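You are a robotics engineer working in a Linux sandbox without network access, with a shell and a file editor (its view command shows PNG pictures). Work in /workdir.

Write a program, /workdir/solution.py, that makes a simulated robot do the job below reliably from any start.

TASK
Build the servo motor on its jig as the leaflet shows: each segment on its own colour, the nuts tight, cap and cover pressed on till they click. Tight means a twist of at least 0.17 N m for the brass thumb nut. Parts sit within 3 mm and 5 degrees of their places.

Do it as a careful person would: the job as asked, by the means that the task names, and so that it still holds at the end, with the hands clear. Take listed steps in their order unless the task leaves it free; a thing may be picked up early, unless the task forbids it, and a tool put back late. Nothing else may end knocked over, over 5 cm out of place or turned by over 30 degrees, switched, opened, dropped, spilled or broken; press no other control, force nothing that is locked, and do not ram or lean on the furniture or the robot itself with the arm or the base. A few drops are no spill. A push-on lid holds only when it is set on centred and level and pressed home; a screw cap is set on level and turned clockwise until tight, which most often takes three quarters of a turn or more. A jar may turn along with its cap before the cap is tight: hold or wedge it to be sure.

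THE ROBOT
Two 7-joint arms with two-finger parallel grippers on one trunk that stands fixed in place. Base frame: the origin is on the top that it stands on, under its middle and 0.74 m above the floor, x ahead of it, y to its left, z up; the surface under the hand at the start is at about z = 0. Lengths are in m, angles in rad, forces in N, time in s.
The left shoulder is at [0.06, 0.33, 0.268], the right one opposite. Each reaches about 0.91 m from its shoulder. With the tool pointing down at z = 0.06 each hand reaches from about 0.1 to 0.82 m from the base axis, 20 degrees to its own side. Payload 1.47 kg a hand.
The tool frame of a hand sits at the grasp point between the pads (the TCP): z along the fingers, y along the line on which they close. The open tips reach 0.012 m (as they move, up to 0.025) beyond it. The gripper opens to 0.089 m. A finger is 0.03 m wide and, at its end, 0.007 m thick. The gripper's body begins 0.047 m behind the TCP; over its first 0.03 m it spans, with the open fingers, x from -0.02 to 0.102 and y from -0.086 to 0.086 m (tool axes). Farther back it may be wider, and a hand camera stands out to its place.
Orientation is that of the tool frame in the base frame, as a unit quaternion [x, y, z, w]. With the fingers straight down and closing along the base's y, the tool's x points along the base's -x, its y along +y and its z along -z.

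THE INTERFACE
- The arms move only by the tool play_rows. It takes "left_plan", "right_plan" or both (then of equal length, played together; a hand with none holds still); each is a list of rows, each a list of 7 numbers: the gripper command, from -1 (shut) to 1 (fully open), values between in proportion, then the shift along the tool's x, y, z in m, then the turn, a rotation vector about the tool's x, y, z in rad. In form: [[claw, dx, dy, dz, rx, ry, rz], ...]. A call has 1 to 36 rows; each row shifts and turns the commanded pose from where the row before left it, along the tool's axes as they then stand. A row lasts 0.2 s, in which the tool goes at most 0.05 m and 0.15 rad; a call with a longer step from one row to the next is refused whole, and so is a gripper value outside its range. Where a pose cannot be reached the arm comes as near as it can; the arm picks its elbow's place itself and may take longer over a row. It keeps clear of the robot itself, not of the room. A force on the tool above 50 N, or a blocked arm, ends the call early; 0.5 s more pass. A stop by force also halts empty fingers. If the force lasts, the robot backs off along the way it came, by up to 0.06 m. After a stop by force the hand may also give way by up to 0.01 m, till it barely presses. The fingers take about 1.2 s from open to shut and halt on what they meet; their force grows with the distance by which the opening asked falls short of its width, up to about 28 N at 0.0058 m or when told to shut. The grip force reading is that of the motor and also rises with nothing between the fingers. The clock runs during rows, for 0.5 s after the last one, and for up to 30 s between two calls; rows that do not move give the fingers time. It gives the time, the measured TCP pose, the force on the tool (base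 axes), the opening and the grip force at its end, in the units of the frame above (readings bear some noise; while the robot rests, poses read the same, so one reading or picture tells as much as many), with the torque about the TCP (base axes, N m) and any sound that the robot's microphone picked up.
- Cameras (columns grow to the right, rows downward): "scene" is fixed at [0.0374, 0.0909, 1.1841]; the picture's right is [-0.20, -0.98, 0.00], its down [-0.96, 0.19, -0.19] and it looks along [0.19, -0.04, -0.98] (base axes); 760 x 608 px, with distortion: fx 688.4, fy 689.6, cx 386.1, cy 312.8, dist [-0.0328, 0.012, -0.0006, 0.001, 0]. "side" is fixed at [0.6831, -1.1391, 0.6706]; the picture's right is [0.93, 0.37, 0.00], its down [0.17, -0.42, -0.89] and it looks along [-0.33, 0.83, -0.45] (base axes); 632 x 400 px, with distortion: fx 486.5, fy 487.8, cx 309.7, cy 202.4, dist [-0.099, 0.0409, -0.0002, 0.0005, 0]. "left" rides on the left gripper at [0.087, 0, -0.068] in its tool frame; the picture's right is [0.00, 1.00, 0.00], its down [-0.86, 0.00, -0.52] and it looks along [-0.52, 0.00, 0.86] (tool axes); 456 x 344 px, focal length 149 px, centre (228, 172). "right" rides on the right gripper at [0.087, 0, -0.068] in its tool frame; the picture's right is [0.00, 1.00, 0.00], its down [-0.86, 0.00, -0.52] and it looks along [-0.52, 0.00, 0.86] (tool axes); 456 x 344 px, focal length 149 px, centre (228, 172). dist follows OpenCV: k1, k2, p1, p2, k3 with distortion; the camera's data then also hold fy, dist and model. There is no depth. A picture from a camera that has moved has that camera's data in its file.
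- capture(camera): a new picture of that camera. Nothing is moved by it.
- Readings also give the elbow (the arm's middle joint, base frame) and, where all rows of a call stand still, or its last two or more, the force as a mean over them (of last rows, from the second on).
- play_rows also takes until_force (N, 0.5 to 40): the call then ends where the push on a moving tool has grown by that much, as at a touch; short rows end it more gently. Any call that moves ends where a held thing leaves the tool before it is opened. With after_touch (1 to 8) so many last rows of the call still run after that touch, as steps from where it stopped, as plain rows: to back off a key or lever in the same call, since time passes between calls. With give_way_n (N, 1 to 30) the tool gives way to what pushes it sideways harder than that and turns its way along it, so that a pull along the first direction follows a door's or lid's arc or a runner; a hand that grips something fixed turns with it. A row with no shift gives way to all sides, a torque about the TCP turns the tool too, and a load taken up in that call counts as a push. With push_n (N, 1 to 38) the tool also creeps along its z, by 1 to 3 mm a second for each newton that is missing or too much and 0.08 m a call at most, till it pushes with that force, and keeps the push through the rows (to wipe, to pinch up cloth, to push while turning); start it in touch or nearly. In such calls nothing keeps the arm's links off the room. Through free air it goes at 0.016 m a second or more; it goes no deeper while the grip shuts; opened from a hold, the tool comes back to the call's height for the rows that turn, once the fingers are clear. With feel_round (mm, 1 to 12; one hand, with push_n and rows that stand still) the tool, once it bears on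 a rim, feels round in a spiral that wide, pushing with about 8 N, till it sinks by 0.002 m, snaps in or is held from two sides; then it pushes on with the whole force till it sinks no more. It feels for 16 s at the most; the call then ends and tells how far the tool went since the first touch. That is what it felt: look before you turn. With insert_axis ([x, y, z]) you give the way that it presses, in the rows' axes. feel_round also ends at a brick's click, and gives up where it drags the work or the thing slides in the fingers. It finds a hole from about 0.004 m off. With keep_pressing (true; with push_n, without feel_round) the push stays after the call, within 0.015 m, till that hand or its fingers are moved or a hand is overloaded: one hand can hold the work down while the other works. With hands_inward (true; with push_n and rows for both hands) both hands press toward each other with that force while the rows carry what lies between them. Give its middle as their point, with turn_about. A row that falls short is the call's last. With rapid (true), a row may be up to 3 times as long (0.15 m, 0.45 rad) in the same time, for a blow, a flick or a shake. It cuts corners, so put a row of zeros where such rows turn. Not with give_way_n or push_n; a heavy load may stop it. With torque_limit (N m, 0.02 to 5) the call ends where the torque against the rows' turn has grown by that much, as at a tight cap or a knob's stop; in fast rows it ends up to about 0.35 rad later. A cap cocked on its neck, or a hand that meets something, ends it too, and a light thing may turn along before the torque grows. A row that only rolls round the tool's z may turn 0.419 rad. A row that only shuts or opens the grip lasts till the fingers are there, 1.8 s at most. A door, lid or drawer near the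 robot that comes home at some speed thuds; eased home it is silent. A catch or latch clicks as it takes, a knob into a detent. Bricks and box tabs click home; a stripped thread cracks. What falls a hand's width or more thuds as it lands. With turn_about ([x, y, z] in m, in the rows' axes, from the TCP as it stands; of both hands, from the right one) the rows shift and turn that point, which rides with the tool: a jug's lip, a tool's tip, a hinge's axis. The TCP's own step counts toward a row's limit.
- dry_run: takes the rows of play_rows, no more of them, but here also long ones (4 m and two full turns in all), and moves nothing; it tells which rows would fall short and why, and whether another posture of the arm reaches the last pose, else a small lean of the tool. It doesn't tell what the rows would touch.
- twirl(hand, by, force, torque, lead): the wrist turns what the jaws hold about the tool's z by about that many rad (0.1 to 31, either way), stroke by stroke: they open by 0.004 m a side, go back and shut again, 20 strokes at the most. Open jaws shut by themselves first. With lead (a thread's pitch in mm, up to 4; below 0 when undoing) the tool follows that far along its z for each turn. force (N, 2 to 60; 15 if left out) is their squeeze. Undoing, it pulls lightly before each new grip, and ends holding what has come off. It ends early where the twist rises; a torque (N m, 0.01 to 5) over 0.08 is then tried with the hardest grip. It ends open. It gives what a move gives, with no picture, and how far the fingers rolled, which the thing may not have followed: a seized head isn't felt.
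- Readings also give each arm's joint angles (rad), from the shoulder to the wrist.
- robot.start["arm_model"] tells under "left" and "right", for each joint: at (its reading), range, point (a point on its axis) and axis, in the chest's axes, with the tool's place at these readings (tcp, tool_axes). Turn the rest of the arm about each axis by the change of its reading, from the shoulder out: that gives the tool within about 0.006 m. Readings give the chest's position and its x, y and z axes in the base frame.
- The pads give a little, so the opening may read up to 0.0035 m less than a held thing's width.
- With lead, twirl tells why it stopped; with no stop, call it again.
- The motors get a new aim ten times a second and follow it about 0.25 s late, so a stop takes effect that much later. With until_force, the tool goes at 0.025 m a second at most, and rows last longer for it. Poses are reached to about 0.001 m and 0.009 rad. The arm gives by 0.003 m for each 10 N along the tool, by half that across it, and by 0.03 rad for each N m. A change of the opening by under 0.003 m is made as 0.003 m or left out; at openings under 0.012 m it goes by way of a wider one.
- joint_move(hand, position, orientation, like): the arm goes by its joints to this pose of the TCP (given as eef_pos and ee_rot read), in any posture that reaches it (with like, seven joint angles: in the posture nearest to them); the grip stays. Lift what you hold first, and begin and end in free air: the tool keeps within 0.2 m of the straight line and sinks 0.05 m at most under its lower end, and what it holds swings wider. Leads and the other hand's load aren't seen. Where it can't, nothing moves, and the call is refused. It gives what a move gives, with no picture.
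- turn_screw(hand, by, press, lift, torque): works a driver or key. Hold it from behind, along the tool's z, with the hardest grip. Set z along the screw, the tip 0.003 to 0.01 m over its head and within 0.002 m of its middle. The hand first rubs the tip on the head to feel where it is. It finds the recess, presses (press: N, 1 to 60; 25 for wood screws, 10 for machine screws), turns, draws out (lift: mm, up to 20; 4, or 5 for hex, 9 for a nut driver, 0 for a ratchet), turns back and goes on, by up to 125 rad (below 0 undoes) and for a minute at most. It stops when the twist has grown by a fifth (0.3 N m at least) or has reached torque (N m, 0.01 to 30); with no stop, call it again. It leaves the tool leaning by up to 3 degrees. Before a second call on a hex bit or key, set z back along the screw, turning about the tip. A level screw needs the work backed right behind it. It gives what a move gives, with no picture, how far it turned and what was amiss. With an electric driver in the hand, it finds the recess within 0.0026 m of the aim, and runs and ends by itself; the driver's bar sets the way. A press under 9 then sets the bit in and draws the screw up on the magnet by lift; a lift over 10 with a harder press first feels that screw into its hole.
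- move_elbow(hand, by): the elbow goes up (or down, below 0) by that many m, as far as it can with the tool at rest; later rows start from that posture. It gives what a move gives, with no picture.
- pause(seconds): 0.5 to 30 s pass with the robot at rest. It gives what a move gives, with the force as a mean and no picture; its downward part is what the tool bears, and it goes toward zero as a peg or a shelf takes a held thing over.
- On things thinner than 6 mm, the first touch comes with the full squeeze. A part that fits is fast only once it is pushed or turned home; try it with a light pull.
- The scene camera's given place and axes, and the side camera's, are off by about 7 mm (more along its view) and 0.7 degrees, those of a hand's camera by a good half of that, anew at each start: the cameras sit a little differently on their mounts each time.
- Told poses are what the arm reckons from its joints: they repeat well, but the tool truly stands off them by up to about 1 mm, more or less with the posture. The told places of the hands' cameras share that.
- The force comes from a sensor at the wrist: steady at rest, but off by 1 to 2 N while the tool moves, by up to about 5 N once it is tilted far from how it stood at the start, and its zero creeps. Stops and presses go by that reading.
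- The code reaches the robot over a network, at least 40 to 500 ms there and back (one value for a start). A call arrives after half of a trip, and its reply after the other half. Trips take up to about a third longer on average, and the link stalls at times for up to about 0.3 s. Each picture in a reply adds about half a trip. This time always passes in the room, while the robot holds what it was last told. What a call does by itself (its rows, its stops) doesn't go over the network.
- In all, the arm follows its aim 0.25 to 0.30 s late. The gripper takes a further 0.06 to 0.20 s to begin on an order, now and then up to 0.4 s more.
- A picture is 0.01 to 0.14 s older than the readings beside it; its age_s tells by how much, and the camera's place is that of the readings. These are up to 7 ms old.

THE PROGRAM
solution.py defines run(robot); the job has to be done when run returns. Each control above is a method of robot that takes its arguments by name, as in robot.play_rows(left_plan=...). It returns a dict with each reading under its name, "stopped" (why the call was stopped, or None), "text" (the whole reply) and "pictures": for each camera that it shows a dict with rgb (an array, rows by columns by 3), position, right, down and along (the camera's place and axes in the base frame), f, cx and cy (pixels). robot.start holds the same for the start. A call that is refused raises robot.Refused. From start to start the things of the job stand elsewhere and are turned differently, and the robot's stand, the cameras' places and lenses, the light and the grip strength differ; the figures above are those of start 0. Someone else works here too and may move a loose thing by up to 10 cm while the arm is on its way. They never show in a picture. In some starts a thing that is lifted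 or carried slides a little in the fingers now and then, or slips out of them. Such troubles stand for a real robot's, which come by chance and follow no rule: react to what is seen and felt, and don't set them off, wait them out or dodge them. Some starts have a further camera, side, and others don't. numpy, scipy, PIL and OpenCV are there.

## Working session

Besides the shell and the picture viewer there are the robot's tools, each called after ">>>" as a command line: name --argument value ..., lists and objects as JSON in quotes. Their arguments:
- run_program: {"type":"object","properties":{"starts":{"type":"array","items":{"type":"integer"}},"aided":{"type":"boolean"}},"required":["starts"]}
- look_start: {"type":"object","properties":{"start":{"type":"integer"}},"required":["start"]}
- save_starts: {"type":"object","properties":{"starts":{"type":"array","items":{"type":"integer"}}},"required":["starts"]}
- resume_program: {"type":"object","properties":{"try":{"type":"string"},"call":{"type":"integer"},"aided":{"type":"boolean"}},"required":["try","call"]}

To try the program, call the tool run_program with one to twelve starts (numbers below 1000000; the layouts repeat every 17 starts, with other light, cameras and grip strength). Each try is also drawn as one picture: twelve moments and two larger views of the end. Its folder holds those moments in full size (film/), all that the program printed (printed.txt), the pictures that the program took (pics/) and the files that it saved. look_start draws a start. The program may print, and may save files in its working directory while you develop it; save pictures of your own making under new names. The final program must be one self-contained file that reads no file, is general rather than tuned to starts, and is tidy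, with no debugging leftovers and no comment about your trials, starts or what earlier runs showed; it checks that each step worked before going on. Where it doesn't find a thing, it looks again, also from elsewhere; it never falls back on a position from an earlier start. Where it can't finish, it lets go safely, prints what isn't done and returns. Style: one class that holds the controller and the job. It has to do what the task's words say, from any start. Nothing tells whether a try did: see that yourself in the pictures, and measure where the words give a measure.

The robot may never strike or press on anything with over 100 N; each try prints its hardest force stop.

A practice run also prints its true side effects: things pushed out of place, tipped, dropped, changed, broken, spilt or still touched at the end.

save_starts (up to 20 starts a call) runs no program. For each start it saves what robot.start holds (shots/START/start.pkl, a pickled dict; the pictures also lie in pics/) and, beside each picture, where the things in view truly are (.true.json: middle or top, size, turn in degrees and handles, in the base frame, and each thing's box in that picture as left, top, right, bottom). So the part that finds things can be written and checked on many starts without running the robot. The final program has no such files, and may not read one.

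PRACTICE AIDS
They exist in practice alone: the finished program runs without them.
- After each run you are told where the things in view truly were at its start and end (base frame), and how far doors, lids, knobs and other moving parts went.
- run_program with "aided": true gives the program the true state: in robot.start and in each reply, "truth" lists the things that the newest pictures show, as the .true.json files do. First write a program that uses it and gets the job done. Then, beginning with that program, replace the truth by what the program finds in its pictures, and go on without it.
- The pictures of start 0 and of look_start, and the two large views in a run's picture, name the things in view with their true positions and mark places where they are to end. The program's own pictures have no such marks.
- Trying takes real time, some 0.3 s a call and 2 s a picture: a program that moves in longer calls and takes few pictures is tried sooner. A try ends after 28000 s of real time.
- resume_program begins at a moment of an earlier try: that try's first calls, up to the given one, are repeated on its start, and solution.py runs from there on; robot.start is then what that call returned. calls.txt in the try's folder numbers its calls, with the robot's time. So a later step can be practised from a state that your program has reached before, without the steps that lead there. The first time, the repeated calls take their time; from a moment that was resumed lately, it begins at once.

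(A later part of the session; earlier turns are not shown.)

```bash
cd /workdir && wc -l src/*.py && cat src/a_head.py src/b_vision.py
```

```text
  132 src/a_head.py
  244 src/b_vision.py
  112 src/c_hand.py
  239 src/d_robot.py
  125 src/e_look.py
  263 src/f_job.py
 1115 total
"""Builds the servo motor on its jig, working from the two hand cameras and the wrist force sensors."""
import itertools
from types import SimpleNamespace as Record

import cv2
import numpy as np
from scipy.ndimage import maximum_filter
from scipy.optimize import least_squares
from scipy.spatial.transform import Rotation

MM = 0.001
DEG = np.pi / 180


# ---------------------------------------------------------------- geometry

def ramp(x, zero, one):
    return np.clip((x - zero) / (one - zero), 0, 1)


def wrap(angle):
    return (angle + np.pi) % (2 * np.pi) - np.pi


def heading(angle):
    return np.array([np.cos(angle), np.sin(angle)])


def heading3(angle):
    return np.r_[heading(angle), 0]


def norm(vector):
    return float(np.linalg.norm(vector))


def circle(radius, z, count=24, centre=(0, 0)):
    """Points of a level circle given in mm, as rows of x, y, z (m) and the outward normal."""
    normal = heading(np.arange(count) * 2 * np.pi / count).T
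    return np.c_[(radius * normal + centre) * MM, np.full(count, z * MM), normal]


def polygon(corners, z, step):
    """The same for an anticlockwise polygon, with a point about every `step` mm."""
    corners, rows = np.array(corners, float), []
    for a, b in zip(corners, np.roll(corners, -1, 0)):
        count = max(1, round(norm(b - a) / step))
        along = (b - a) / norm(b - a)
        for share in (np.arange(count) + 1) / (count + 1):
            rows.append([*(a + share * (b - a)) * MM, z * MM, along[1], -along[0]])
    return np.array(rows)


def box(x0, x1, y0, y1, z, step):
    return polygon([(x0, y0), (x1, y0), (x1, y1), (x0, y1)], z, step)


def placed(points, poses):
    """Model points as they stand at one pose (x, y, yaw) or at each of an array of poses."""
    x, y, yaw = np.moveaxis(np.asarray(poses, float), -1, 0)[..., None]
    c, s = np.cos(yaw), np.sin(yaw)
    px, py, pz, nx, ny = points.T
    return np.stack([x + c * px - s * py, y + s * px + c * py, pz + 0 * x, c * nx - s * ny, s * nx + c * ny], -1)


def around(points, angles):
    return np.vstack([placed(points, (0, 0, angle)) for angle in angles])


# ---------------------------------------------------------------- the things

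RODS = np.array([0, 120, 240]) * DEG
POCKETS = (30 + 60 * np.arange(6)) * DEG
COLOURS = ('red', 'yellow', 'green')
SEGMENT_CAP = [(-9, -11), (0.6, -17), (4.2, -8.5), (5, 0), (4.2, 8.5), (0.6, 17), (-9, 11)]
SEGMENT_CORE = [(-9, -11.5), (3.5, -20), (7.7, -10.5), (9, 0), (7.7, 10.5), (3.5, 20), (-9, 11.5)]


def shape(outline, marks, blocks, count=1, period=0, rims=None):
    """A thing's outline, its coloured marks and the blocks (x, y, half sizes, corner radius, top; mm) it fills.

    It looks the same after a turn by its period, and after any turn where that is 0.
    """
    blocks = np.array(blocks, float) * MM
    return Record(outline=outline, marks=marks, blocks=blocks, count=count, period=period, top=blocks[:, 5].max(),
                  rims=outline if rims is None else rims, radius=float(np.hypot(*outline[:, :2].T).max()))


def face(z, *radii):
    return np.vstack([circle(radius, z, 12) for radius in radii])


def disc(radius, height, colour, marked, count=1):
    return shape(circle(radius, height), [(colour, face(height, *marked))], [(0, 0, 0, 0, radius, height)], count,
                 rims=circle(radius, height, 48))


def segment(colour):
    return shape(polygon(SEGMENT_CORE, 46, 5), [(colour, polygon(np.array(SEGMENT_CAP) * (0.5, 0.7) - (1, 0), 51, 4))],
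                 [(0, 0, 5, 16, 4, 51)], count=2, period=2 * np.pi, rims=polygon(SEGMENT_CAP, 51, 2))


SHAPES = {
    'bearing': disc(16, 10, 'steel', (8, 11, 14), count=2),
    **{colour + ' segment': segment(colour) for colour in COLOURS},
    'ring': disc(40, 10, 'orange', (27, 31, 35)),
    'rotor': shape(circle(21, 45), [('dark', face(45, 13, 17)), ('solid', np.vstack([circle(0, z, 1) for z in range(69, 140, 10)]))],
                   [(0, 0, 0, 0, 21, 47), (0, 0, 0, 0, 7, 95), (0, 0, 0, 0, 4, 139)], rims=circle(21, 45, 48)),
    'housing': disc(46, 68, 'blue', (43, 44)),
    'shield': shape(np.vstack([around(circle(46, 12, 48)[3:14], RODS), around(circle(8, 12, 12, (54, 0))[[0, 1, 2, 3, 9, 10, 11]], RODS)]),
                    [('light', face(13, 28, 40)), ('light', around(circle(5, 12, 6, (53, 0)), RODS))],
                    [(0, 0, 0, 0, 46, 13), (0, 0, 0, 0, 20, 27)] + [(*54 * heading(rod), 0, 0, 9, 13) for rod in RODS], period=2 * np.pi / 3),
    'nut': disc(12, 14, 'brass', (6, 9), count=3),
    'seal': disc(13, 10, 'brown', (9, 10.5)),
    'spacer': disc(9, 10, 'dark', (3, 6)),
    'pulley': disc(17.4, 22, 'light', (8, 11, 14)),
    'cover': shape(box(-17, 17, -20, 20, 14, 4), [('dark', np.vstack([box(-11, 11, -14, 14, 14, 7), face(14, 4)]))],
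                   [(0, 0, 17, 20, 0, 14)], period=np.pi),
    'cap': disc(7.8, 14, 'red', (2, 4)),
    'stand': shape(circle(26, 14), [('light', face(22, 12, 18))], [(0, 0, 0, 0, 29, 26)]),
}
JIG = shape(box(-88, 72, -85, 85, 12, 14),
            [('dark', np.vstack([box(-60, 50, -76, 76, 12, 20), box(40, 64, -60, 60, 12, 30)])),
             ('light', np.vstack([circle(43, 30), circle(19, 33, 12)])),
             ('light', box(-82, -52.5, -17.7, 17.7, 36, 8)),
             ('vivid', around(np.vstack([circle(2, 12, 3, (54, 0)), circle(2, 28, 3, (31, 0))]), POCKETS))],
            [(-8, 0, 80, 85, 0, 12), (0, 0, 0, 0, 46, 30), (-67, -5, 16, 24, 0, 34)]
            + [(x, y, 0, 0, 6, 19) for x in (-76.4, 60.3) for y in (-73.4, 73.4)]
            + [(*54 * heading(rod), 0, 0, 3, 117) for rod in RODS], period=2 * np.pi)
JIG_TABS = around(box(49, 59, -7.2, 7.2, 12, 3.5), POCKETS)
JIG_RIMS = np.vstack([box(-88, 72, -85, 85, 12, 11), box(-83.2, -51.3, -18.9, 18.9, 36, 6), circle(46, 28, 48)]
                     + [circle(5.8, 13, 10, (x, y)) for x in (-76.4, 60.3) for y in (-73.4, 73.4)])


# ---------------------------------------------------------------- pictures

CELL = 3 * MM
CORNER = np.array([-0.3, -1.11])
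CELLS = (420, 740)
TALLEST = 0.3
GRID = CORNER + CELL * np.moveaxis(np.indices(CELLS), 0, -1)
LEVELS = np.arange(1, 16) * TALLEST / 15
MAT = np.array([75, 120, 92], 'f4')


def make_view(picture, mount):
    """A picture in colours that are measured against the mat round about, with its camera."""
    rgb = picture['rgb'].astype('f4')
    r, g, b = rgb.transpose(2, 0, 1)
    greenish = (g > 1.15 * r) & (g > 1.04 * b) & (g > 35)
    usual = np.median(rgb[greenish], 0) if greenish.sum() > 500 else MAT
    ratio = cv2.GaussianBlur(rgb, (0, 0), 0.8) / usual
    level = ratio.mean(2)
    mat = (np.ptp(ratio, axis=2) < 0.13 * level) & (level > 0.45) & (level < 1.7)
    mat = cv2.erode(mat.astype('f4'), np.ones((3, 3)))[..., None]
    local = (cv2.GaussianBlur(mat * rgb, (0, 0), 9) + 0.03 * usual) / (cv2.GaussianBlur(mat, (0, 0), 9)[..., None] + 0.03)
    rows, columns = np.indices(level.shape)
    axes = np.array([picture['right'], picture['down'], picture['along']], float)
    rays = np.dstack([columns - picture['cx'], rows - picture['cy'], np.full(level.shape, picture['f'])]) @ axes
    steepness = np.clip(-rays[..., 2] / np.linalg.norm(rays, axis=2), 0, 1)
    clear_of_fingers = rows < 1.13 * picture['cy'] + 60 * ramp(abs(columns - picture['cx']), 100, 190)
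    return Record(rgb=rgb / local.astype('f4') * MAT, raw=rgb / usual * MAT, mount=mount, axes=axes,
                  position=np.array(picture['position']), f=picture['f'], centre=np.array([picture['cx'], picture['cy']]),
                  weight=(steepness ** 4 * clear_of_fingers).astype('f4'))


def likeness(rgb, name):
    """From 0 to 1: how much each of these colours is like the named one."""
    r, g, b = np.moveaxis(rgb, -1, 0)
    total = r + g + b + 30
    u, v, level = (r - g) / total, (b - (r + g) / 2) / total, (r + g + b) / MAT.sum()
    tint = np.hypot(u + 0.157 * level / (level + 0.105), v + 0.017)
    if name == 'mat':
        return ramp(tint, 0.13, 0.04) * ramp(level, 0.4, 0.8) * ramp(level, 1.7, 1.25)
    if name == 'solid':
        return 1 - likeness(rgb, 'mat')
    grey = ramp(np.hypot(u + 0.02, v), 0.14, 0.08)
    if name == 'steel':
        return grey * np.maximum(ramp(tint, 0.03, 0.08), ramp(level, 0.7, 0.4))
    if name == 'light':
        return grey * ramp(level, 0.95, 1.4)
    if name == 'dark':
        return ramp(level, 0.95, 0.6) * ramp(np.hypot(u + 0.05, v), 0.18, 0.1) * ramp(tint + 0.25 * (1 - level), 0.06, 0.15)
    if name == 'blue':
        return ramp(v, 0.06, 0.2)
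    if name == 'green':
        return ramp(u, -0.19, -0.3) * ramp(level, 0.3, 0.55)
    if name == 'vivid':
        return np.max([likeness(rgb, colour) for colour in COLOURS], 0)
    hue, strength = np.arctan2(-v, u + 0.05) / DEG, np.hypot(u + 0.05, v)
    low, high, least = {'red': (10, 38, 0.3), 'brown': (10, 45, 0.17), 'orange': (38, 58, 0.28),
                        'brass': (56, 100, 0.17), 'yellow': (58, 95, 0.24)}[name]
    return ramp(hue, low - 8, low) * ramp(hue, high + 8, high) * ramp(strength, 0.5 * least, least)


def camera_matrix(view, mount=None):
    """The 3 by 4 projection of a view, set right by what is known of the camera's mount."""
    mount = view.mount if mount is None else mount
    lens = np.array([[view.f, 0, view.centre[0]], [0, view.f, view.centre[1]], [0, 0, 1]])
    return lens @ Rotation.from_rotvec(mount[3:]).as_matrix() @ np.c_[view.axes, -view.axes @ view.position - mount[:3]]


def project(view, points, mount=None):
    matrix = camera_matrix(view, mount)
    image = points[..., :3] @ matrix[:, :3].T + matrix[:, 3]
    return image[..., :2] / np.maximum(image[..., 2:], 1e-3)


def sample(image, pixels, method=cv2.INTER_LINEAR):
    grid = np.clip(pixels, -99, 9999).reshape(-1, pixels.shape[-2], 2).astype('f4')
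    return cv2.remap(image, grid, None, method).reshape(pixels.shape[:-1] + image.shape[2:])


def from_above(view, image, z):
    """An image of this view laid on the map of the bench, as if all of it lay at the height z."""
    plane = np.array([[0, CELL, CORNER[0]], [CELL, 0, CORNER[1]], [0, 0, z], [0, 0, 1]])
    return cv2.warpPerspective(image, camera_matrix(view) @ plane, CELLS[::-1], flags=cv2.INTER_LINEAR | cv2.WARP_INVERSE_MAP)


def cell_of(xy):
    return np.clip(np.round((xy[..., :2] - CORNER) / CELL).astype(int), 0, np.array(CELLS) - 1)


def mosaic(views, colour, z):
    total, weights = 0, 1e-3
    for view in views:
        weight = view.weight / view.position[2] ** 2
        total = total + from_above(view, likeness(view.rgb, colour) * weight, z)
        weights = weights + from_above(view, weight, z)
    return (total / (weights + 0.05)).astype('f4')


def ring_mean(image, inner, outer):
    reach = int(outer / CELL) + 1
    distance = CELL * np.hypot(*np.mgrid[-reach:reach + 1, -reach:reach + 1])
    kernel = ramp(distance, inner - CELL, inner) * ramp(distance, outer + CELL, outer)
    return np.maximum(cv2.filter2D(image, -1, (kernel / kernel.sum()).astype('f4')), 0)


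def silhouette(view, points):
    """Outline points as the camera sees them against the bench: those that face it lie at the foot."""
    facing = ((view.position[:2] - points[..., :2]) * points[..., 3:]).sum(-1) > 0
    points = points.copy()
    points[..., 2] *= ~facing
    return points


def match(views, model, poses):
    """From 0 to 1 for each pose: how well the views show this thing standing there."""
    scores, weights = [], []
    outline = placed(model.outline, poses)
    for view in views:
        middle = np.r_[poses[:, :2].mean(0), 0]
        distance = norm(view.position - middle)
        weight = sample(view.weight, project(view, outline[len(poses) // 2])).mean() / distance ** 2
        if weight < 0.05:
            continue
        edge = silhouette(view, outline)
        step = np.dstack([edge[..., 3:], 0 * edge[..., :1]]) * max(2 * MM, 1.4 * distance / view.f)
        mat = likeness(view.rgb, 'mat')
        contrast = sample(mat, project(view, edge[..., :3] + step)) - sample(mat, project(view, edge[..., :3] - step))
        colours = [sample(likeness(view.rgb, colour), project(view, placed(points, poses))).mean(-1) for colour, points in model.marks]
        scores.append(np.clip(contrast, 0, 1).mean(-1) * np.prod(colours, 0) ** (1 / len(colours)))
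        weights.append(weight)
    if not scores:
        return np.zeros(len(poses))
    scores = np.array(scores)
    weights = np.array(weights)[:, None] * (0.25 + scores)
    return (weights * scores).sum(0) / weights.sum(0)


def settle(views, model, xy):
    """The best matching pose near a place, and its score."""
    yaws = np.arange(0, model.period, min(15 * DEG, 10 * MM / model.radius)) if model.period else np.zeros(1)
    pose, step = np.r_[xy, 0], max(2 * MM, model.radius / 20)
    for _ in range(3):
        shifts = step * np.arange(-2, 3)
        poses = pose + np.array(list(itertools.product(shifts, shifts, yaws)))
        scores = match(views, model, poses)
        pose, step = poses[scores.argmax()], step / 2
        yaws = step / model.radius * np.arange(-2, 3) * 2 if model.period else yaws
    return pose, float(scores.max())


def sightings(views, model, allowed, most=8):
    """Likely places of a thing within the allowed cells, as (score, pose), the best first."""
    colour, points = model.marks[0]
    radii = np.hypot(*points[:, :2].T)
    inner = radii.min() if radii.min() > 20 * MM else 0
    outer = model.radius + 4 * MM
    coloured = mosaic(views, colour, points[0, 2]) * allowed.astype('f4')
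    promise = (ring_mean(coloured, inner, radii.max()) - 0.7 * ring_mean(coloured, outer, outer + 5 * MM))
    promise = promise * ring_mean(mosaic(views, 'mat', 0), outer, outer + 12 * MM) ** 0.7 * allowed
    peaks = np.argwhere((promise == maximum_filter(promise, 7)) & (promise > 0.02))
    peaks = peaks[np.argsort(-promise[tuple(peaks.T)])[:most]]
    found = [settle(views, model, CORNER + CELL * peak)[::-1] for peak in peaks]
    return sorted(found, key=lambda sighting: -sighting[0])


def recognise(views, wanted, allowed, least=0.2):
    """Things of the wanted kinds ({kind: how many}) that the views show; each spot goes to its best match."""
    seen = [(score, kind, pose) for kind, count in wanted.items()
            for score, pose in sightings(views, SHAPES[kind], allowed, 4 + 2 * count) if score > least]
    things = []
    for score, kind, pose in sorted(seen, key=lambda sighting: -sighting[0]):
        taken = any(norm(pose[:2] - other.pose[:2]) < 0.6 * (SHAPES[kind].radius + SHAPES[other.kind].radius) + 5 * MM for other in things)
        if not taken and sum(other.kind == kind for other in things) < wanted[kind]:
            things.append(Record(kind=kind, pose=pose, foot=0, lost=False, seen_by=None))
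    return things


def carve(views):
    """For each cell the lowest height at which some view sees through to the mat."""
    heights = np.full(CELLS, TALLEST, 'f4')
    mats = [cv2.erode((likeness(view.rgb, 'mat') > 0.4) * np.sign(view.weight), np.ones((3, 3))) for view in views]
    for z in np.arange(TALLEST, -MM, -10 * MM):
        for view, mat in zip(views, mats):
            if view.position[2] > z + 30 * MM:
                heights[from_above(view, mat, z) > 0.5] = max(z, 0)
    return heights


def edges_in(view, points, mount, reach):
    """For outline points: whether an edge shows within `reach` pixels, where it is, and its normal."""
    normals = np.c_[points[:, 3:], np.zeros(len(points))] * 0.1 * MM
    pixels = project(view, points, mount)
    along = project(view, points[:, :3] + np.cross([0, 0, 1], normals), mount) - pixels
    across = along[:, ::-1] * (1, -1) / (np.linalg.norm(along, axis=1, keepdims=True) + 1e-12)
    across *= np.sign(((project(view, points[:, :3] + normals, mount) - pixels) * across).sum(1, keepdims=True))
    steps = np.arange(-reach - 1, reach + 2.1, 0.25)
    line = sample(view.raw, pixels[:, None] + steps[:, None] * across[:, None], cv2.INTER_CUBIC)
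    change = np.linalg.norm(line - line[:, -3:].mean(1, keepdims=True), axis=2)
    slope, steps = (change[:, :-6] - change[:, 6:]), steps[3:-3]
    best = (slope * np.exp(-0.5 * (steps / reach) ** 2)).argmax(1)
    near = slope * (abs(steps - steps[best, None]) < 1.3)
    near = np.clip(near - 0.6 * near.max(1, keepdims=True), 1e-6, None)
    offset = (near * steps).sum(1) / near.sum(1)
    seen = (slope.max(1) > 12) & (abs(offset) < reach) & (sample(view.weight, pixels[None])[0] > 0.02)
    return seen, pixels + offset[:, None] * across, across


def fit_edges(views, rims, pose, spread, reaches, flats=np.zeros((0, 5))):
    """Fits a thing's pose (3 numbers) and the camera's mount (6) to its edges, each within its spread.

    Rims are top edges of walls and count only where the wall is hidden. Returns the nine numbers
    and the share of the edge points that agree with them.
    """
    model = np.vstack([rims, flats])
    start = np.r_[pose, views[0].mount]
    spread = np.r_[spread, np.zeros(9 - len(spread))]
    free = spread > 0

    def state(change):
        numbers = start.copy()
        numbers[free] += change * spread[free]
        return numbers

    def misfit(change):
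        numbers = state(change)
        points = placed(model, numbers[:3])
        return np.concatenate([((project(view, points[seen], numbers[3:]) - pixels) * across).sum(1)
                               for view, seen, pixels, across in found] + [0.5 * change])

    change = np.zeros(free.sum())
    for reach in reaches:
        numbers, found, expected = state(change), [], 0
        points = placed(model, numbers[:3])
        for view in views:
            seen, pixels, across = edges_in(view, points, numbers[3:], reach)
            towards = view.position - points[:, :3]
            shown = ((towards[:, :2] * points[:, 3:]).sum(1) < 0.08 * towards[:, 2]) | (np.arange(len(model)) >= len(rims))
            expected += (shown & (sample(view.weight, pixels[None])[0] > 0.02)).sum()
            seen &= shown
            found.append((view, seen, pixels[seen], across[seen]))
        change = least_squares(misfit, change, loss='cauchy', f_scale=max(0.4, reach / 4), max_nfev=10).x
    return state(change), float((abs(misfit(change)[:-len(change)]) < 0.8).sum() / max(expected, 1))
```

```bash
cd /workdir && cat src/c_hand.py src/d_robot.py
```

```text
# ---------------------------------------------------------------- the hand and its grips

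SIDES = {'left': 1, 'right': -1}
WIDE = 88.8 * MM
CAMERA = np.array([87, 0, -68]) * MM
WRIST_LENGTH, WRIST_OFFSET = 0.2468, 0.076
UPPER_ARM, FOREARM = (0.0525, 0.293), (0.0775, 0.3425)
UP = np.array([0, 0, 1.0])
ANY_YAW = np.arange(24) * 15 * DEG
SURVEY = ((0.3, 1.3), (0.5, 1.05), (0.3, 0.45), (0.55, 0.4), (0.55, -0.2), (0.3, -0.35), (0.55, -0.75), (0.28, -1.15))
PROBES = [(0, 0)] + [tuple(radius * MM * heading(angle * DEG)) for radius, step in ((0.9, 60), (1.9, 36))
                     for angle in range(0, 360, step)]


def turn(vector):
    return cv2.Rodrigues(np.asarray(vector, float))[0]


def turn_between(first, second):
    """The rotation vector, in the first frame's axes, that takes it to the second."""
    return Rotation.from_matrix(first.T @ second).as_rotvec()


def pointing_down(yaw, tilt=0):
    """Tool axes with the camera looking towards `yaw`; a tilt leans the hand's body away from the camera."""
    return turn(UP * yaw) @ np.diag([-1.0, 1, -1]) @ turn([0, tilt, 0])


def yaw_of(axes):
    return np.arctan2(-axes[0, 1], axes[1, 1])


def tip_depth(width):
    """How far the fingertips reach beyond the TCP at this opening."""
    return np.sqrt(0.055 ** 2 - (0.035465 - (WIDE - width) / 2) ** 2) - 0.030


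def hand_points(width):
    """Points on the underside of the fingers, palm, camera and wrist, in tool axes."""
    fingers = [(x * MM, side * (width / 2 + share * thickness * MM), tip_depth(width) - rise * MM)
               for rise, thickness in ((0, 7), (10, 8), (20, 14), (30, 20), (45, 29), (60, 42))
               for x in (-15, -7.5, 0, 7.5, 15) for share in (0, 0.5, 1) for side in (-1, 1)]
    palm = [(x * MM, y * MM, -47 * MM) for x in np.linspace(-20, 102, 16) for y in np.linspace(-48, 48, 13)]
    return np.vstack([fingers, palm, circle(42, -80, 16)[:, :3], circle(110, -190, 16)[:, :3]])


def grip(width, tips, yaw=0, tilt=0, at=(0, 0), shift=0, cost=0):
    """A way to hold a part (mm): where the TCP is and how the tool stands, in the part's own frame."""
    axes = pointing_down(yaw, tilt)
    middle = np.r_[at + shift * heading(yaw), max(tips, 1.5 + 15 * abs(np.sin(tilt)))] * MM
    return Record(width=width * MM, axes=axes, position=middle - axes[:, 2] * tip_depth(width * MM),
                  cost=cost + 5 * abs(tilt) + 0.15 * abs(shift))


def grips_across(width, tips, yaws=(0,), tilts=(0, -0.2, 0.2, -0.35), shifts=(0, 5, -5, 10, -10), at=(0, 0)):
    return [grip(width, tips, yaw, tilt, at, shift) for yaw in yaws for tilt in tilts for shift in shifts if not (tilt and shift)]


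def segment_grips(before, after, rod_side):
    """Grips on a segment that keep the inner finger off the neighbours that already stand beside its pocket."""
    yaws = (np.pi / 2, -np.pi / 2)
    if not (before and after):
        return [grip(18, 31, yaw, tilt, (0, 4.5 * (before - after))) for yaw in yaws for tilt in (0,)]
    lean = 26 * DEG
    return [grip(14, 44.2 + 15 * np.sin(lean), yaw, -rod_side * np.sign(yaw) * lean, (-2, rod_side * (15 * np.cos(lean) - 5.5)), cost=-2)
            for yaw in yaws]


def bench_grips(kind):
    """All the ways to hold a part that is only being moved about the bench."""
    tilts, both_ways = (0, -0.2, 0.2, -0.35, 0.35, -0.5), np.array([-90, 90]) * DEG
    if kind.endswith('segment'):
        return grips_across(18, 31, both_ways, tilts, (0, 5, -5)) + grips_across(14, 44.5, both_ways, (0,), (0, 5, -5), (-2, 0))
    if kind == 'cover':
        return grips_across(40, 4, (0, np.pi), tilts) + grips_across(34, 4, both_ways, tilts)
    if kind == 'housing':
        return grips_across(7, 56, (0,), tilts, (0,), (0, 43.3)) + grips_across(7, 56, (0,), tilts, (0,), (0, -43.3))
    if kind == 'shield':
        return grips_across(38.7, 17, ANY_YAW[:8], tilts[:4], (0,))
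    return grips_across(12, 78, (0,), tilts, (0,)) if kind == 'rotor' else grips_across(2 * SHAPES[kind].radius / MM, 3, (0,), tilts)


def hold_pose(hold, pose, foot=0):
    """The tool's position and axes for a grip on a part at this pose (x, y, yaw) with its foot at this height."""
    about = turn(UP * pose[2])
    return np.r_[pose[:2], foot] + about @ hold.position, about @ hold.axes


def blocks_at(model, pose, foot=0):
    """A thing's blocks where it stands, as rows of x, y, half sizes, corner radius, top and yaw."""
    blocks = model.blocks
    return np.c_[pose[:2] + blocks[:, :2] @ turn(UP * pose[2])[:2, :2].T, blocks[:, 2:5], blocks[:, 5] + foot, np.full(len(blocks), pose[2])]


def gaps_beside(blocks, points):
    """The level distance from each point to each block."""
    x, y, half_x, half_y, radius, _, yaw = blocks.T
    dx, dy = points[..., :1] - x, points[..., 1:2] - y
    along, across = abs(dx * np.cos(yaw) + dy * np.sin(yaw)) - half_x, abs(dy * np.cos(yaw) - dx * np.sin(yaw)) - half_y
    return np.hypot(np.maximum(along, 0), np.maximum(across, 0)) + np.minimum(np.maximum(along, across), 0) - radius


def step(kind, grips, foot, entry, at=(0, 0), yaws=ANY_YAW, release=None, felt=None, press=0):
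    """One part's way onto the jig (mm, jig frame).

    Its foot may first meet the jig at `entry` and ends at `foot`; where the hand cannot take it that far, it is let go
    at `release`. `felt` is the opening with which the fingertips then feel for its top, `press` the push that it takes.
    """
    return Record(kind=kind, grips=grips, foot=foot * MM, entry=entry * MM, at=np.array(at) * MM, yaws=yaws,
                  release=(release or foot) * MM, felt=felt, press=press)


class ServoBuilder:
    """Finds the jig and the parts, and builds the motor step by step."""

    def __init__(self, robot):
        self.robot = robot
        self.now = robot.start
        chest = np.array(robot.start['chest position'])
        self.arms = {}
        for hand in SIDES:
            model = {name: np.array(value, float) for name, value in robot.start['arm_model'][hand].items()}
            self.arms[hand] = Record(at=model['at'], limits=model['range'], points=model['point'] + chest, axes=model['axis'],
                                     tcp=model['tcp'] + chest, tool=model['tool_axes'].T, shoulder=model['point'][1] + chest)
        self.opening = {hand: WIDE for hand in SIDES}
        self.mounts = {hand: np.zeros(6) for hand in SIDES}
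        self.jig = {}
        self.colours = []
        self.loose = []
        self.built = []
        self.held = None
        self.active = None
        self.room = None

    # ------------------------------------------------------------ readings and plain moves

    def pose(self, hand):
        return np.array(self.now[hand + '_eef_pos']), Rotation.from_quat(self.now[hand + '_ee_rot']).as_matrix()

    def height(self, hand):
        return self.now[hand + '_eef_pos'][2]

    def width(self, hand):
        return self.now[hand + '_grip_width']

    def note(self, reply):
        """Takes in a reply; gives why the call stopped, and raises if the part in the hand is gone."""
        self.now = reply
        stopped = reply['stopped'] or ''
        if self.held and ('left the tool' in stopped or self.width(self.held.hand) < self.held.grip.width - 6 * MM):
            part, hand, self.held = self.held.part, self.held.hand, None
            part.pose, part.lost = np.r_[self.pose(hand)[0][:2], 0], True
            self.loose.append(part)
            raise RuntimeError(f'the {part.kind} slipped out of the fingers')
        return stopped

    def play(self, hand, shift=np.zeros(3), roll=np.zeros(3), count=1, **options):
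        """Shifts the tool (base axes) and turns it (its own axes) in equal rows."""
        claw, axes, rows = float(np.clip(2 * self.opening[hand] / WIDE - 1, -1, 1)), self.pose(hand)[1], []
        for _ in range(count):
            rows.append([claw, *(axes.T @ shift / count).tolist(), *(roll / count).tolist()])
            axes = axes @ turn(roll / count)
        return self.note(self.robot.play_rows(**{hand + '_plan': rows}, **options))

    def set_opening(self, hand, width):
        self.opening[hand] = min(width, WIDE)
        self.play(hand)
        return self.width(hand)

    def move(self, hand, position, axes=None, pace=30 * MM):
        """A straight move through free air."""
        here, stand = self.pose(hand)
        roll = np.zeros(3) if axes is None else turn_between(stand, axes)
        count = int(min(36, max(1, np.ceil(norm(position - here) / pace), np.ceil(norm(roll) / 0.12))))
        stopped = self.play(hand, position - here, roll, count)
        if stopped or norm(self.pose(hand)[0] - position) > 6 * MM:
            raise RuntimeError(f'the {hand} hand did not get where it should: {stopped or "out of reach"}')

    def steady(self, hand, position, axes, drop=3 * MM):
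        """Comes down onto a pose in small moves, each of which takes out what the last one left."""
        for rest in (1, 0.6, 0.3, 0):
            self.move(hand, position + UP * drop * rest, axes)

    def lower(self, hand, z, force=4, pace=2 * MM):
        """Straight down to this height; tells whether it met something on the way."""
        for _ in range(4):
            gap = min(self.height(hand) - z, 36 * pace)
            if gap < 0.7 * MM:
                return False
            if self.play(hand, -UP * gap, count=int(np.ceil(gap / pace - 1e-6)), until_force=force):
                return True
            if self.height(hand) - z < 2 * MM:
                return False
        return True

    # ------------------------------------------------------------ the arms' reach

    def forward(self, hand, joints):
        """The tool's position and axes at these joint angles, and how they change with each."""
        arm, about, shift, axes, points = self.arms[hand], np.eye(3), np.zeros(3), [], []
        for axis, point, change in zip(arm.axes, arm.points, joints - arm.at):
            axes.append(about @ axis)
            points.append(about @ point + shift)
            about = about @ turn(axis * change)
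            shift = points[-1] - about @ point
        position = about @ arm.tcp + shift
        return position, about @ arm.tool, np.vstack([np.cross(axes, position - points).T, np.transpose(axes)])

    def solve(self, hand, position, axes, joints):
        """Joint angles for a pose, near the given ones."""
        for _ in range(25):
            here, stand, slopes = self.forward(hand, joints)
            error = np.r_[position - here, stand @ turn_between(stand, axes)]
            if norm(error) < 2e-4:
                break
            change = slopes.T @ np.linalg.solve(slopes @ slopes.T + 1e-4 * np.eye(6), error)
            joints = np.clip(joints + change / max(1, norm(change) / 0.4), *self.arms[hand].limits.T)
        return joints

    def wrist(self, hand, position, axes):
        """The wrist's bearing, level distance and height as seen from the shoulder."""
        x, y, z = position - WRIST_LENGTH * axes[:, 2] - self.arms[hand].shoulder
        return np.arctan2(y, x), np.hypot(x, y), z

    def upright_posture(self, hand, position, axes):
        """Joint angles with the elbow straight above the line from the shoulder to the wrist."""
        bearing, out, up = self.wrist(hand, position, axes)
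        upper, fore, span = norm(UPPER_ARM), norm(FOREARM), np.hypot(out - WRIST_OFFSET, up)
        lift = np.arccos(np.clip((upper ** 2 + span ** 2 - fore ** 2) / (2 * upper * span), -1, 1))
        bend = np.arccos(np.clip((upper ** 2 + fore ** 2 - span ** 2) / (2 * upper * fore), -1, 1))
        shoulder = np.arctan2(out - WRIST_OFFSET, up) - lift - np.arctan2(*UPPER_ARM)
        elbow = np.pi - bend + np.arctan2(*UPPER_ARM) + np.arctan2(*FOREARM)
        roll = -wrap(yaw_of(axes) - bearing - np.pi)
        guess = np.array([-SIDES[hand] * bearing, shoulder, 0, elbow, 0, np.pi - shoulder - elbow, -SIDES[hand] * roll])
        return self.solve(hand, position, axes, np.clip(guess, *self.arms[hand].limits.T))

    def strain(self, hand, position, axes, lift=50 * MM):
        """How awkward a pose is for the arm, with room to lift from it; infinite where it is out of reach."""
        bearing, out, up = self.wrist(hand, position, axes)
        far, near = np.hypot(out - WRIST_OFFSET, up + lift), np.hypot(out, up)
        roll = abs(wrap(yaw_of(axes) - bearing - np.pi))
        inner = min(norm((point - self.arms[hand].shoulder)[:2]) for point in (position, position + axes @ CAMERA - 0.05 * heading3(bearing)))
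        if far > 0.64 or near < 0.19 or roll > 2.8 or inner < 0.095 or abs(bearing) > 2.3:
            return np.inf
        return 3 * ramp(far, 0.56, 0.64) ** 2 + 3 * ramp(near, 0.25, 0.19) ** 2 + 0.1 * roll + 2 * ramp(roll, 2.4, 2.8)

    def within_reach(self, hand, position, axes, z):
        """The point at this height over a position, moved in or out as far as the upright posture needs."""
        point = np.r_[position[:2], z]
        bearing, out, up = self.wrist(hand, point, axes)
        nearest, farthest = (WRIST_OFFSET + np.sqrt(max(span ** 2 - up ** 2, 0.09 ** 2)) for span in (0.15, 0.638))
        return point + heading3(bearing) * (np.clip(out, nearest, farthest) - out)

    # ------------------------------------------------------------ room to move

    def obstacles(self, without=None, motor=True):
        """The blocks of the robot's feet and mast, the jig, the loose things and what is built so far."""
        blocks = [[(*arm.shoulder[:2], 0, 0, 0.068, 0.02, 0), (*arm.shoulder[:2], 0, 0, 0.05, 0.15, 0)] for arm in self.arms.values()]
        blocks.append([(0, 0, 0, 0, 0.055, 0.03, 0), (0, 0, 0, 0, 0.04, 1, 0)])
        blocks += [blocks_at(JIG, pose) for pose in list(self.jig.values())[:1]]
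        blocks += [blocks_at(SHAPES[part.kind], part.pose, part.foot) for part in self.loose + self.built * motor
                   if part is not without and not part.lost]
        return np.vstack(blocks)

    def gap(self, points, blocks):
        """The least distance from the points to the blocks, and that to the fixed things of the room."""
        blocks = blocks[gaps_beside(blocks, points.mean(0)) < 0.25]
        to_blocks = np.maximum(gaps_beside(blocks, points), points[:, 2:] - blocks[:, 5]).min(initial=1)
        return to_blocks, np.maximum(self.room[tuple(cell_of(points).T)], points[:, 2:] - LEVELS).min()

    def body(self, hand):
        """Points of the hand as it is now, and of what it holds, in tool axes."""
        points = hand_points(self.width(hand))
        if self.held:
            hold, outline = self.held.grip, SHAPES[self.held.part.kind].outline[:, :3]
            foot = np.vstack([outline * (share, share, 0) for share in (1, 0.7, 0.35)])
            points = np.vstack([points, (foot - hold.position) @ hold.axes])
        return points

    def awkwardness(self, hand, position, axes, width, blocks):
        """The cost of a tool pose by its reach and the room round it; infinite where it cannot be taken."""
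        cost = self.strain(hand, position, axes)
        if cost == np.inf:
            return cost
        to_blocks, to_room = self.gap(position + hand_points(width) @ axes.T, blocks)
        if to_blocks < -6 * MM:
            return np.inf
        return cost + 2.5 * ramp(to_blocks, 10 * MM, 0) ** 2 + 60 * ramp(to_blocks, 1.5 * MM, -6 * MM) + 12 * ramp(to_room, 25 * MM, 0) ** 2

    def hover(self, hand, position, axes, margin=18 * MM):
        """The lowest point straight above a position at which the hand is clear of everything."""
        points, blocks = position + self.body(hand) @ axes.T, self.obstacles()
        for lift in np.arange(0, 0.2, 8 * MM):
            if min(self.gap(points + UP * lift, blocks)[0], points[:, 2].min() + lift) > margin:
                break
        return position + UP * lift

    def rise(self, hand):
        """Straight up into free air, as far as the arm reaches there."""
        here, axes = self.pose(hand)
        goal = self.hover(hand, here, axes)
        if goal[2] > here[2] + MM:
            self.play(hand, UP * 6 * MM, count=2)
            self.play(hand, UP * (goal[2] - self.height(hand)), count=int((goal[2] - here[2]) / (20 * MM)) + 1)

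    def travel(self, hand, position, axes):
        """From free air to free air, as low as the things on the way allow; ends as near as the arm's reach allows."""
        if self.active not in (None, hand):
            self.park(self.active)
        self.active = hand
        (here, stand), points, blocks = self.pose(hand), self.body(hand), self.obstacles()

        def least_gap(poses):
            return min(min(self.gap(point + points @ frame.T, blocks)) for point, frame, *_ in poses)

        needed, routes = min(30 * MM, least_gap([(here, stand), (position, axes)]) - 3 * MM), []
        for z in np.arange(max(here[2], position[2]), 0.47, 25 * MM):
            first, last = self.within_reach(hand, here, stand, z), self.within_reach(hand, position, axes, z)
            begin = self.solve(hand, first, stand, np.array(self.now[hand + '_joint angles']))
            end = self.upright_posture(hand, last, axes)
            poses = [self.forward(hand, joints) for joints in np.linspace(begin, end, 8 + int(10 * norm(end - begin)))]
            poses += [(point, stand) for point in np.linspace(here, first, 5)] + [(point, axes) for point in np.linspace(last, position, 5)]
            routes.append((least_gap(poses), -z, first, last, begin, end))
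            if routes[-1][0] >= needed:
                break
        _, _, first, last, begin, end = max(routes, key=lambda route: route[:2])
        if norm(first - here) > 4 * MM:
            self.move(hand, first)
        for joints in np.linspace(begin, end, int(abs(end[0] - begin[0]) / 1.2) + 2)[1:-1]:
            self.swing(hand, *self.forward(hand, joints)[:2], joints)
        self.swing(hand, last, axes, end)
        if norm(last - position) > 4 * MM:
            self.move(hand, position, axes)

    def swing(self, hand, position, axes, joints):
        stopped = self.note(self.robot.joint_move(hand=hand, position=position.tolist(), like=joints.tolist(),
                                                  orientation=Rotation.from_matrix(axes).as_quat().tolist()))
        if stopped:
            raise RuntimeError(f'the {hand} arm was stopped: {stopped}')

    def polar_pose(self, hand, radius, bearing, z):
        """A pose by its distance and outward bearing from the shoulder, with the camera looking back."""
        bearing *= SIDES[hand]
        return np.r_[self.arms[hand].shoulder[:2] + radius * heading(bearing), z], pointing_down(bearing + np.pi)

    def park(self, hand):
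        self.active = None
        self.travel(hand, *self.polar_pose(hand, 0.33, 1.3, 0.36))
        self.active = None
```

```bash
cd /workdir && cat src/e_look.py
```

```text
    # ------------------------------------------------------------ looking

    def look(self, hand):
        return make_view(self.robot.capture(camera=hand)['pictures'][hand], self.mounts[hand])

    def map_room(self, heights):
        """Keeps, for each height level, how far each cell is from anything fixed that reaches it."""
        heights = cv2.morphologyEx(cv2.morphologyEx(heights, cv2.MORPH_OPEN, np.ones((3, 3))), cv2.MORPH_CLOSE, np.ones((7, 7)))
        self.room = np.dstack([CELL * cv2.distanceTransform((heights < level - 15 * MM).astype('u1'), cv2.DIST_L2, 3) for level in LEVELS])

    def survey(self):
        """Pictures of the whole bench from above everything that stands on it."""
        views = []
        for hand in SIDES:
            for radius, bearing in SURVEY:
                self.travel(hand, *self.polar_pose(hand, radius, bearing, 0.34))
                views.append(self.look(hand))
        return views

    def views_round(self, hand, xy, stations):
        """Pictures of a place from several sides; a station is a turn away from the hand's easiest yaw, and a height."""
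        views, bearing = [], self.wrist(hand, np.r_[xy, 0], pointing_down(0))[0]
        for away, z in stations:
            axes = pointing_down(bearing + np.pi + away)
            position = self.within_reach(hand, np.r_[xy, z] - 0.6 * axes @ CAMERA, axes, z)
            while position[2] < 0.34 and min(self.gap(position + self.body(hand) @ axes.T, self.obstacles())) < 20 * MM:
                position = self.within_reach(hand, position, axes, position[2] + 20 * MM)
            try:
                self.travel(hand, position, axes)
            except self.robot.Refused:
                continue
            views.append(self.look(hand))
        return views

    def calibrate(self, hand, guess):
        """Finds the camera's mount and the jig's pose, as this arm reckons it, from close pictures of the jig."""
        views = self.views_round(hand, guess[:2], ((0, 0.27), (-0.7, 0.18), (-2.1, 0.18), (0.7, 0.18), (2.1, 0.18)))
        numbers, agreement = fit_edges(views, JIG_RIMS, guess, [5 * MM, 5 * MM, 2 * DEG] + [4 * MM] * 3 + [0.007] * 3,
                                       (8, 6, 4, 3, 2, 2), JIG_TABS)
        if agreement < 0.45 or norm(numbers[3:6]) > 25 * MM:
            raise RuntimeError(f'the {hand} camera did not make out the jig')
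        self.jig[hand], self.mounts[hand][:] = numbers[:3], numbers[3:]
        return views

    def read_colours(self, views):
        """The colour of each pocket: the two of each colour that suit the pictures best."""
        spots = np.vstack([circle(3, 28, 6, (31, 0)), circle(2.5, 12, 4, (55, 0))])
        spots = placed(around(spots, POCKETS), next(iter(self.jig.values()))).reshape(len(POCKETS), -1, 5)
        votes = {colour: sum(sample(likeness(view.raw, colour), project(view, spots)).mean(1) for view in views) for colour in COLOURS}
        return max(set(itertools.permutations(COLOURS * 2)), key=lambda order: sum(votes[colour][k] for k, colour in enumerate(order)))

    def off_fixtures(self):
        """The cells in which a loose part can stand."""
        fixed = np.vstack([blocks_at(JIG, next(iter(self.jig.values())))[:1], self.obstacles()[[0, 2, 4]]])
        return gaps_beside(fixed, GRID).min(2) > 3 * MM

    def get_bearings(self):
        """Finds the jig, its colours, the parts and the fixed things round them."""
        self.map_room(np.zeros(CELLS, 'f4'))
        for hand in SIDES:
            self.move(hand, np.r_[self.pose(hand)[0][:2], 0.36])
        self.park('right')
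        views = self.survey()
        found = sightings(views, JIG, np.ones(CELLS), most=4)
        if not found or found[0][0] < 0.07:
            raise RuntimeError('the jig is not to be seen')
        self.map_room(carve(views))
        close = [view for hand in ('right', 'left') for view in self.calibrate(hand, found[0][1])]
        self.colours = self.read_colours(close)
        self.loose = recognise(views + close, {kind: model.count for kind, model in SHAPES.items()}, self.off_fixtures())
        heights = carve(views + close)
        for block in self.obstacles()[6:]:
            heights[gaps_beside(block[None], GRID)[..., 0] < 20 * MM] = 0
        self.map_room(heights)

    def take_stock(self, views, region):
        """Brings the list of loose parts up to date within a region of the bench."""
        inside = [part for part in self.loose if part.lost or region[tuple(cell_of(part.pose))]]
        wanted = {kind: model.count - sum(part.kind == kind and not any(part is other for other in inside) for part in self.loose + self.built)
                  for kind, model in SHAPES.items()}
        for seen in recognise(views, {kind: count for kind, count in wanted.items() if count}, region & self.off_fixtures(), least=0.25):
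            known = [part for part in inside if part.kind == seen.kind]
            if known:
                old = min(known, key=lambda part: norm(part.pose[:2] - seen.pose[:2]))
                inside, self.loose = ([part for part in parts if part is not old] for parts in (inside, self.loose))
            self.loose.append(seen)

    def candidates(self, kind):
        """The loose parts of a kind; looks for them again, near their last place and then everywhere, if none is known."""
        def known():
            return [part for part in self.loose if part.kind == kind and not part.lost]

        for part in [part for part in self.loose if part.lost]:
            hand = min(SIDES, key=lambda hand: abs(norm(part.pose[:2] - self.arms[hand].shoulder[:2]) - 0.4))
            views = self.views_round(hand, part.pose[:2], ((0, 0.3), (-1.8, 0.24), (1.8, 0.24)))
            self.take_stock(views, np.linalg.norm(GRID - part.pose[:2], axis=2) < 0.22)
        if not known():
            self.take_stock(self.survey(), np.ones(CELLS, bool))
        if not known():
            raise RuntimeError(f'the {kind} is not to be seen')
        return known()

    def inspect(self, hand, part, yaw):
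        """Looks at a part from straight above, or as nearly as the arm can, and gives it its exact pose."""
        model, stations = SHAPES[part.kind], []
        for away, share, tilt in itertools.product((0, 0.8, -0.8, 1.6, -1.6, 2.4, -2.4), (1, 0.5, 0), (0, -0.25, 0.25)):
            axes = pointing_down(yaw + away, tilt)
            position = np.r_[part.pose[:2] - share * (axes @ CAMERA)[:2], model.top + 55 * MM]
            stations.append((0.3 * abs(away) + 3 * (1 - share) + 4 * abs(tilt) + self.strain(hand, position, axes, 20 * MM) / 2, position, axes))
        for rank, (cost, position, axes) in enumerate(sorted(stations, key=lambda station: station[0])[:12]):
            position = self.hover(hand, position, axes)
            to_room = self.gap(position + self.body(hand) @ axes.T, self.obstacles())[1]
            stations[rank] = (cost + 15 * (position[2] - model.top) + 10 * ramp(to_room, 25 * MM, 0) + self.strain(hand, position, axes, 0) / 2, position, axes)
        _, position, axes = min(stations[:12], key=lambda station: station[0])
        self.travel(hand, position, axes)
        view = self.look(hand)
        pose, score = settle([view], model, part.pose[:2])
        turns = (0, np.pi) if model.period > np.pi else (0,)
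        fits = [fit_edges([view], model.rims, pose + (0, 0, flip), (3 * MM, 3 * MM, 10 * DEG * bool(model.period)), (4, 3, 2, 1.5)) for flip in turns]
        numbers, agreement = max(fits, key=lambda fit: fit[1])
        if score < 0.2 or agreement < 0.45:
            part.lost = True
            raise RuntimeError(f'the {part.kind} is no longer where it was seen')
        part.pose = numbers[:3]
```

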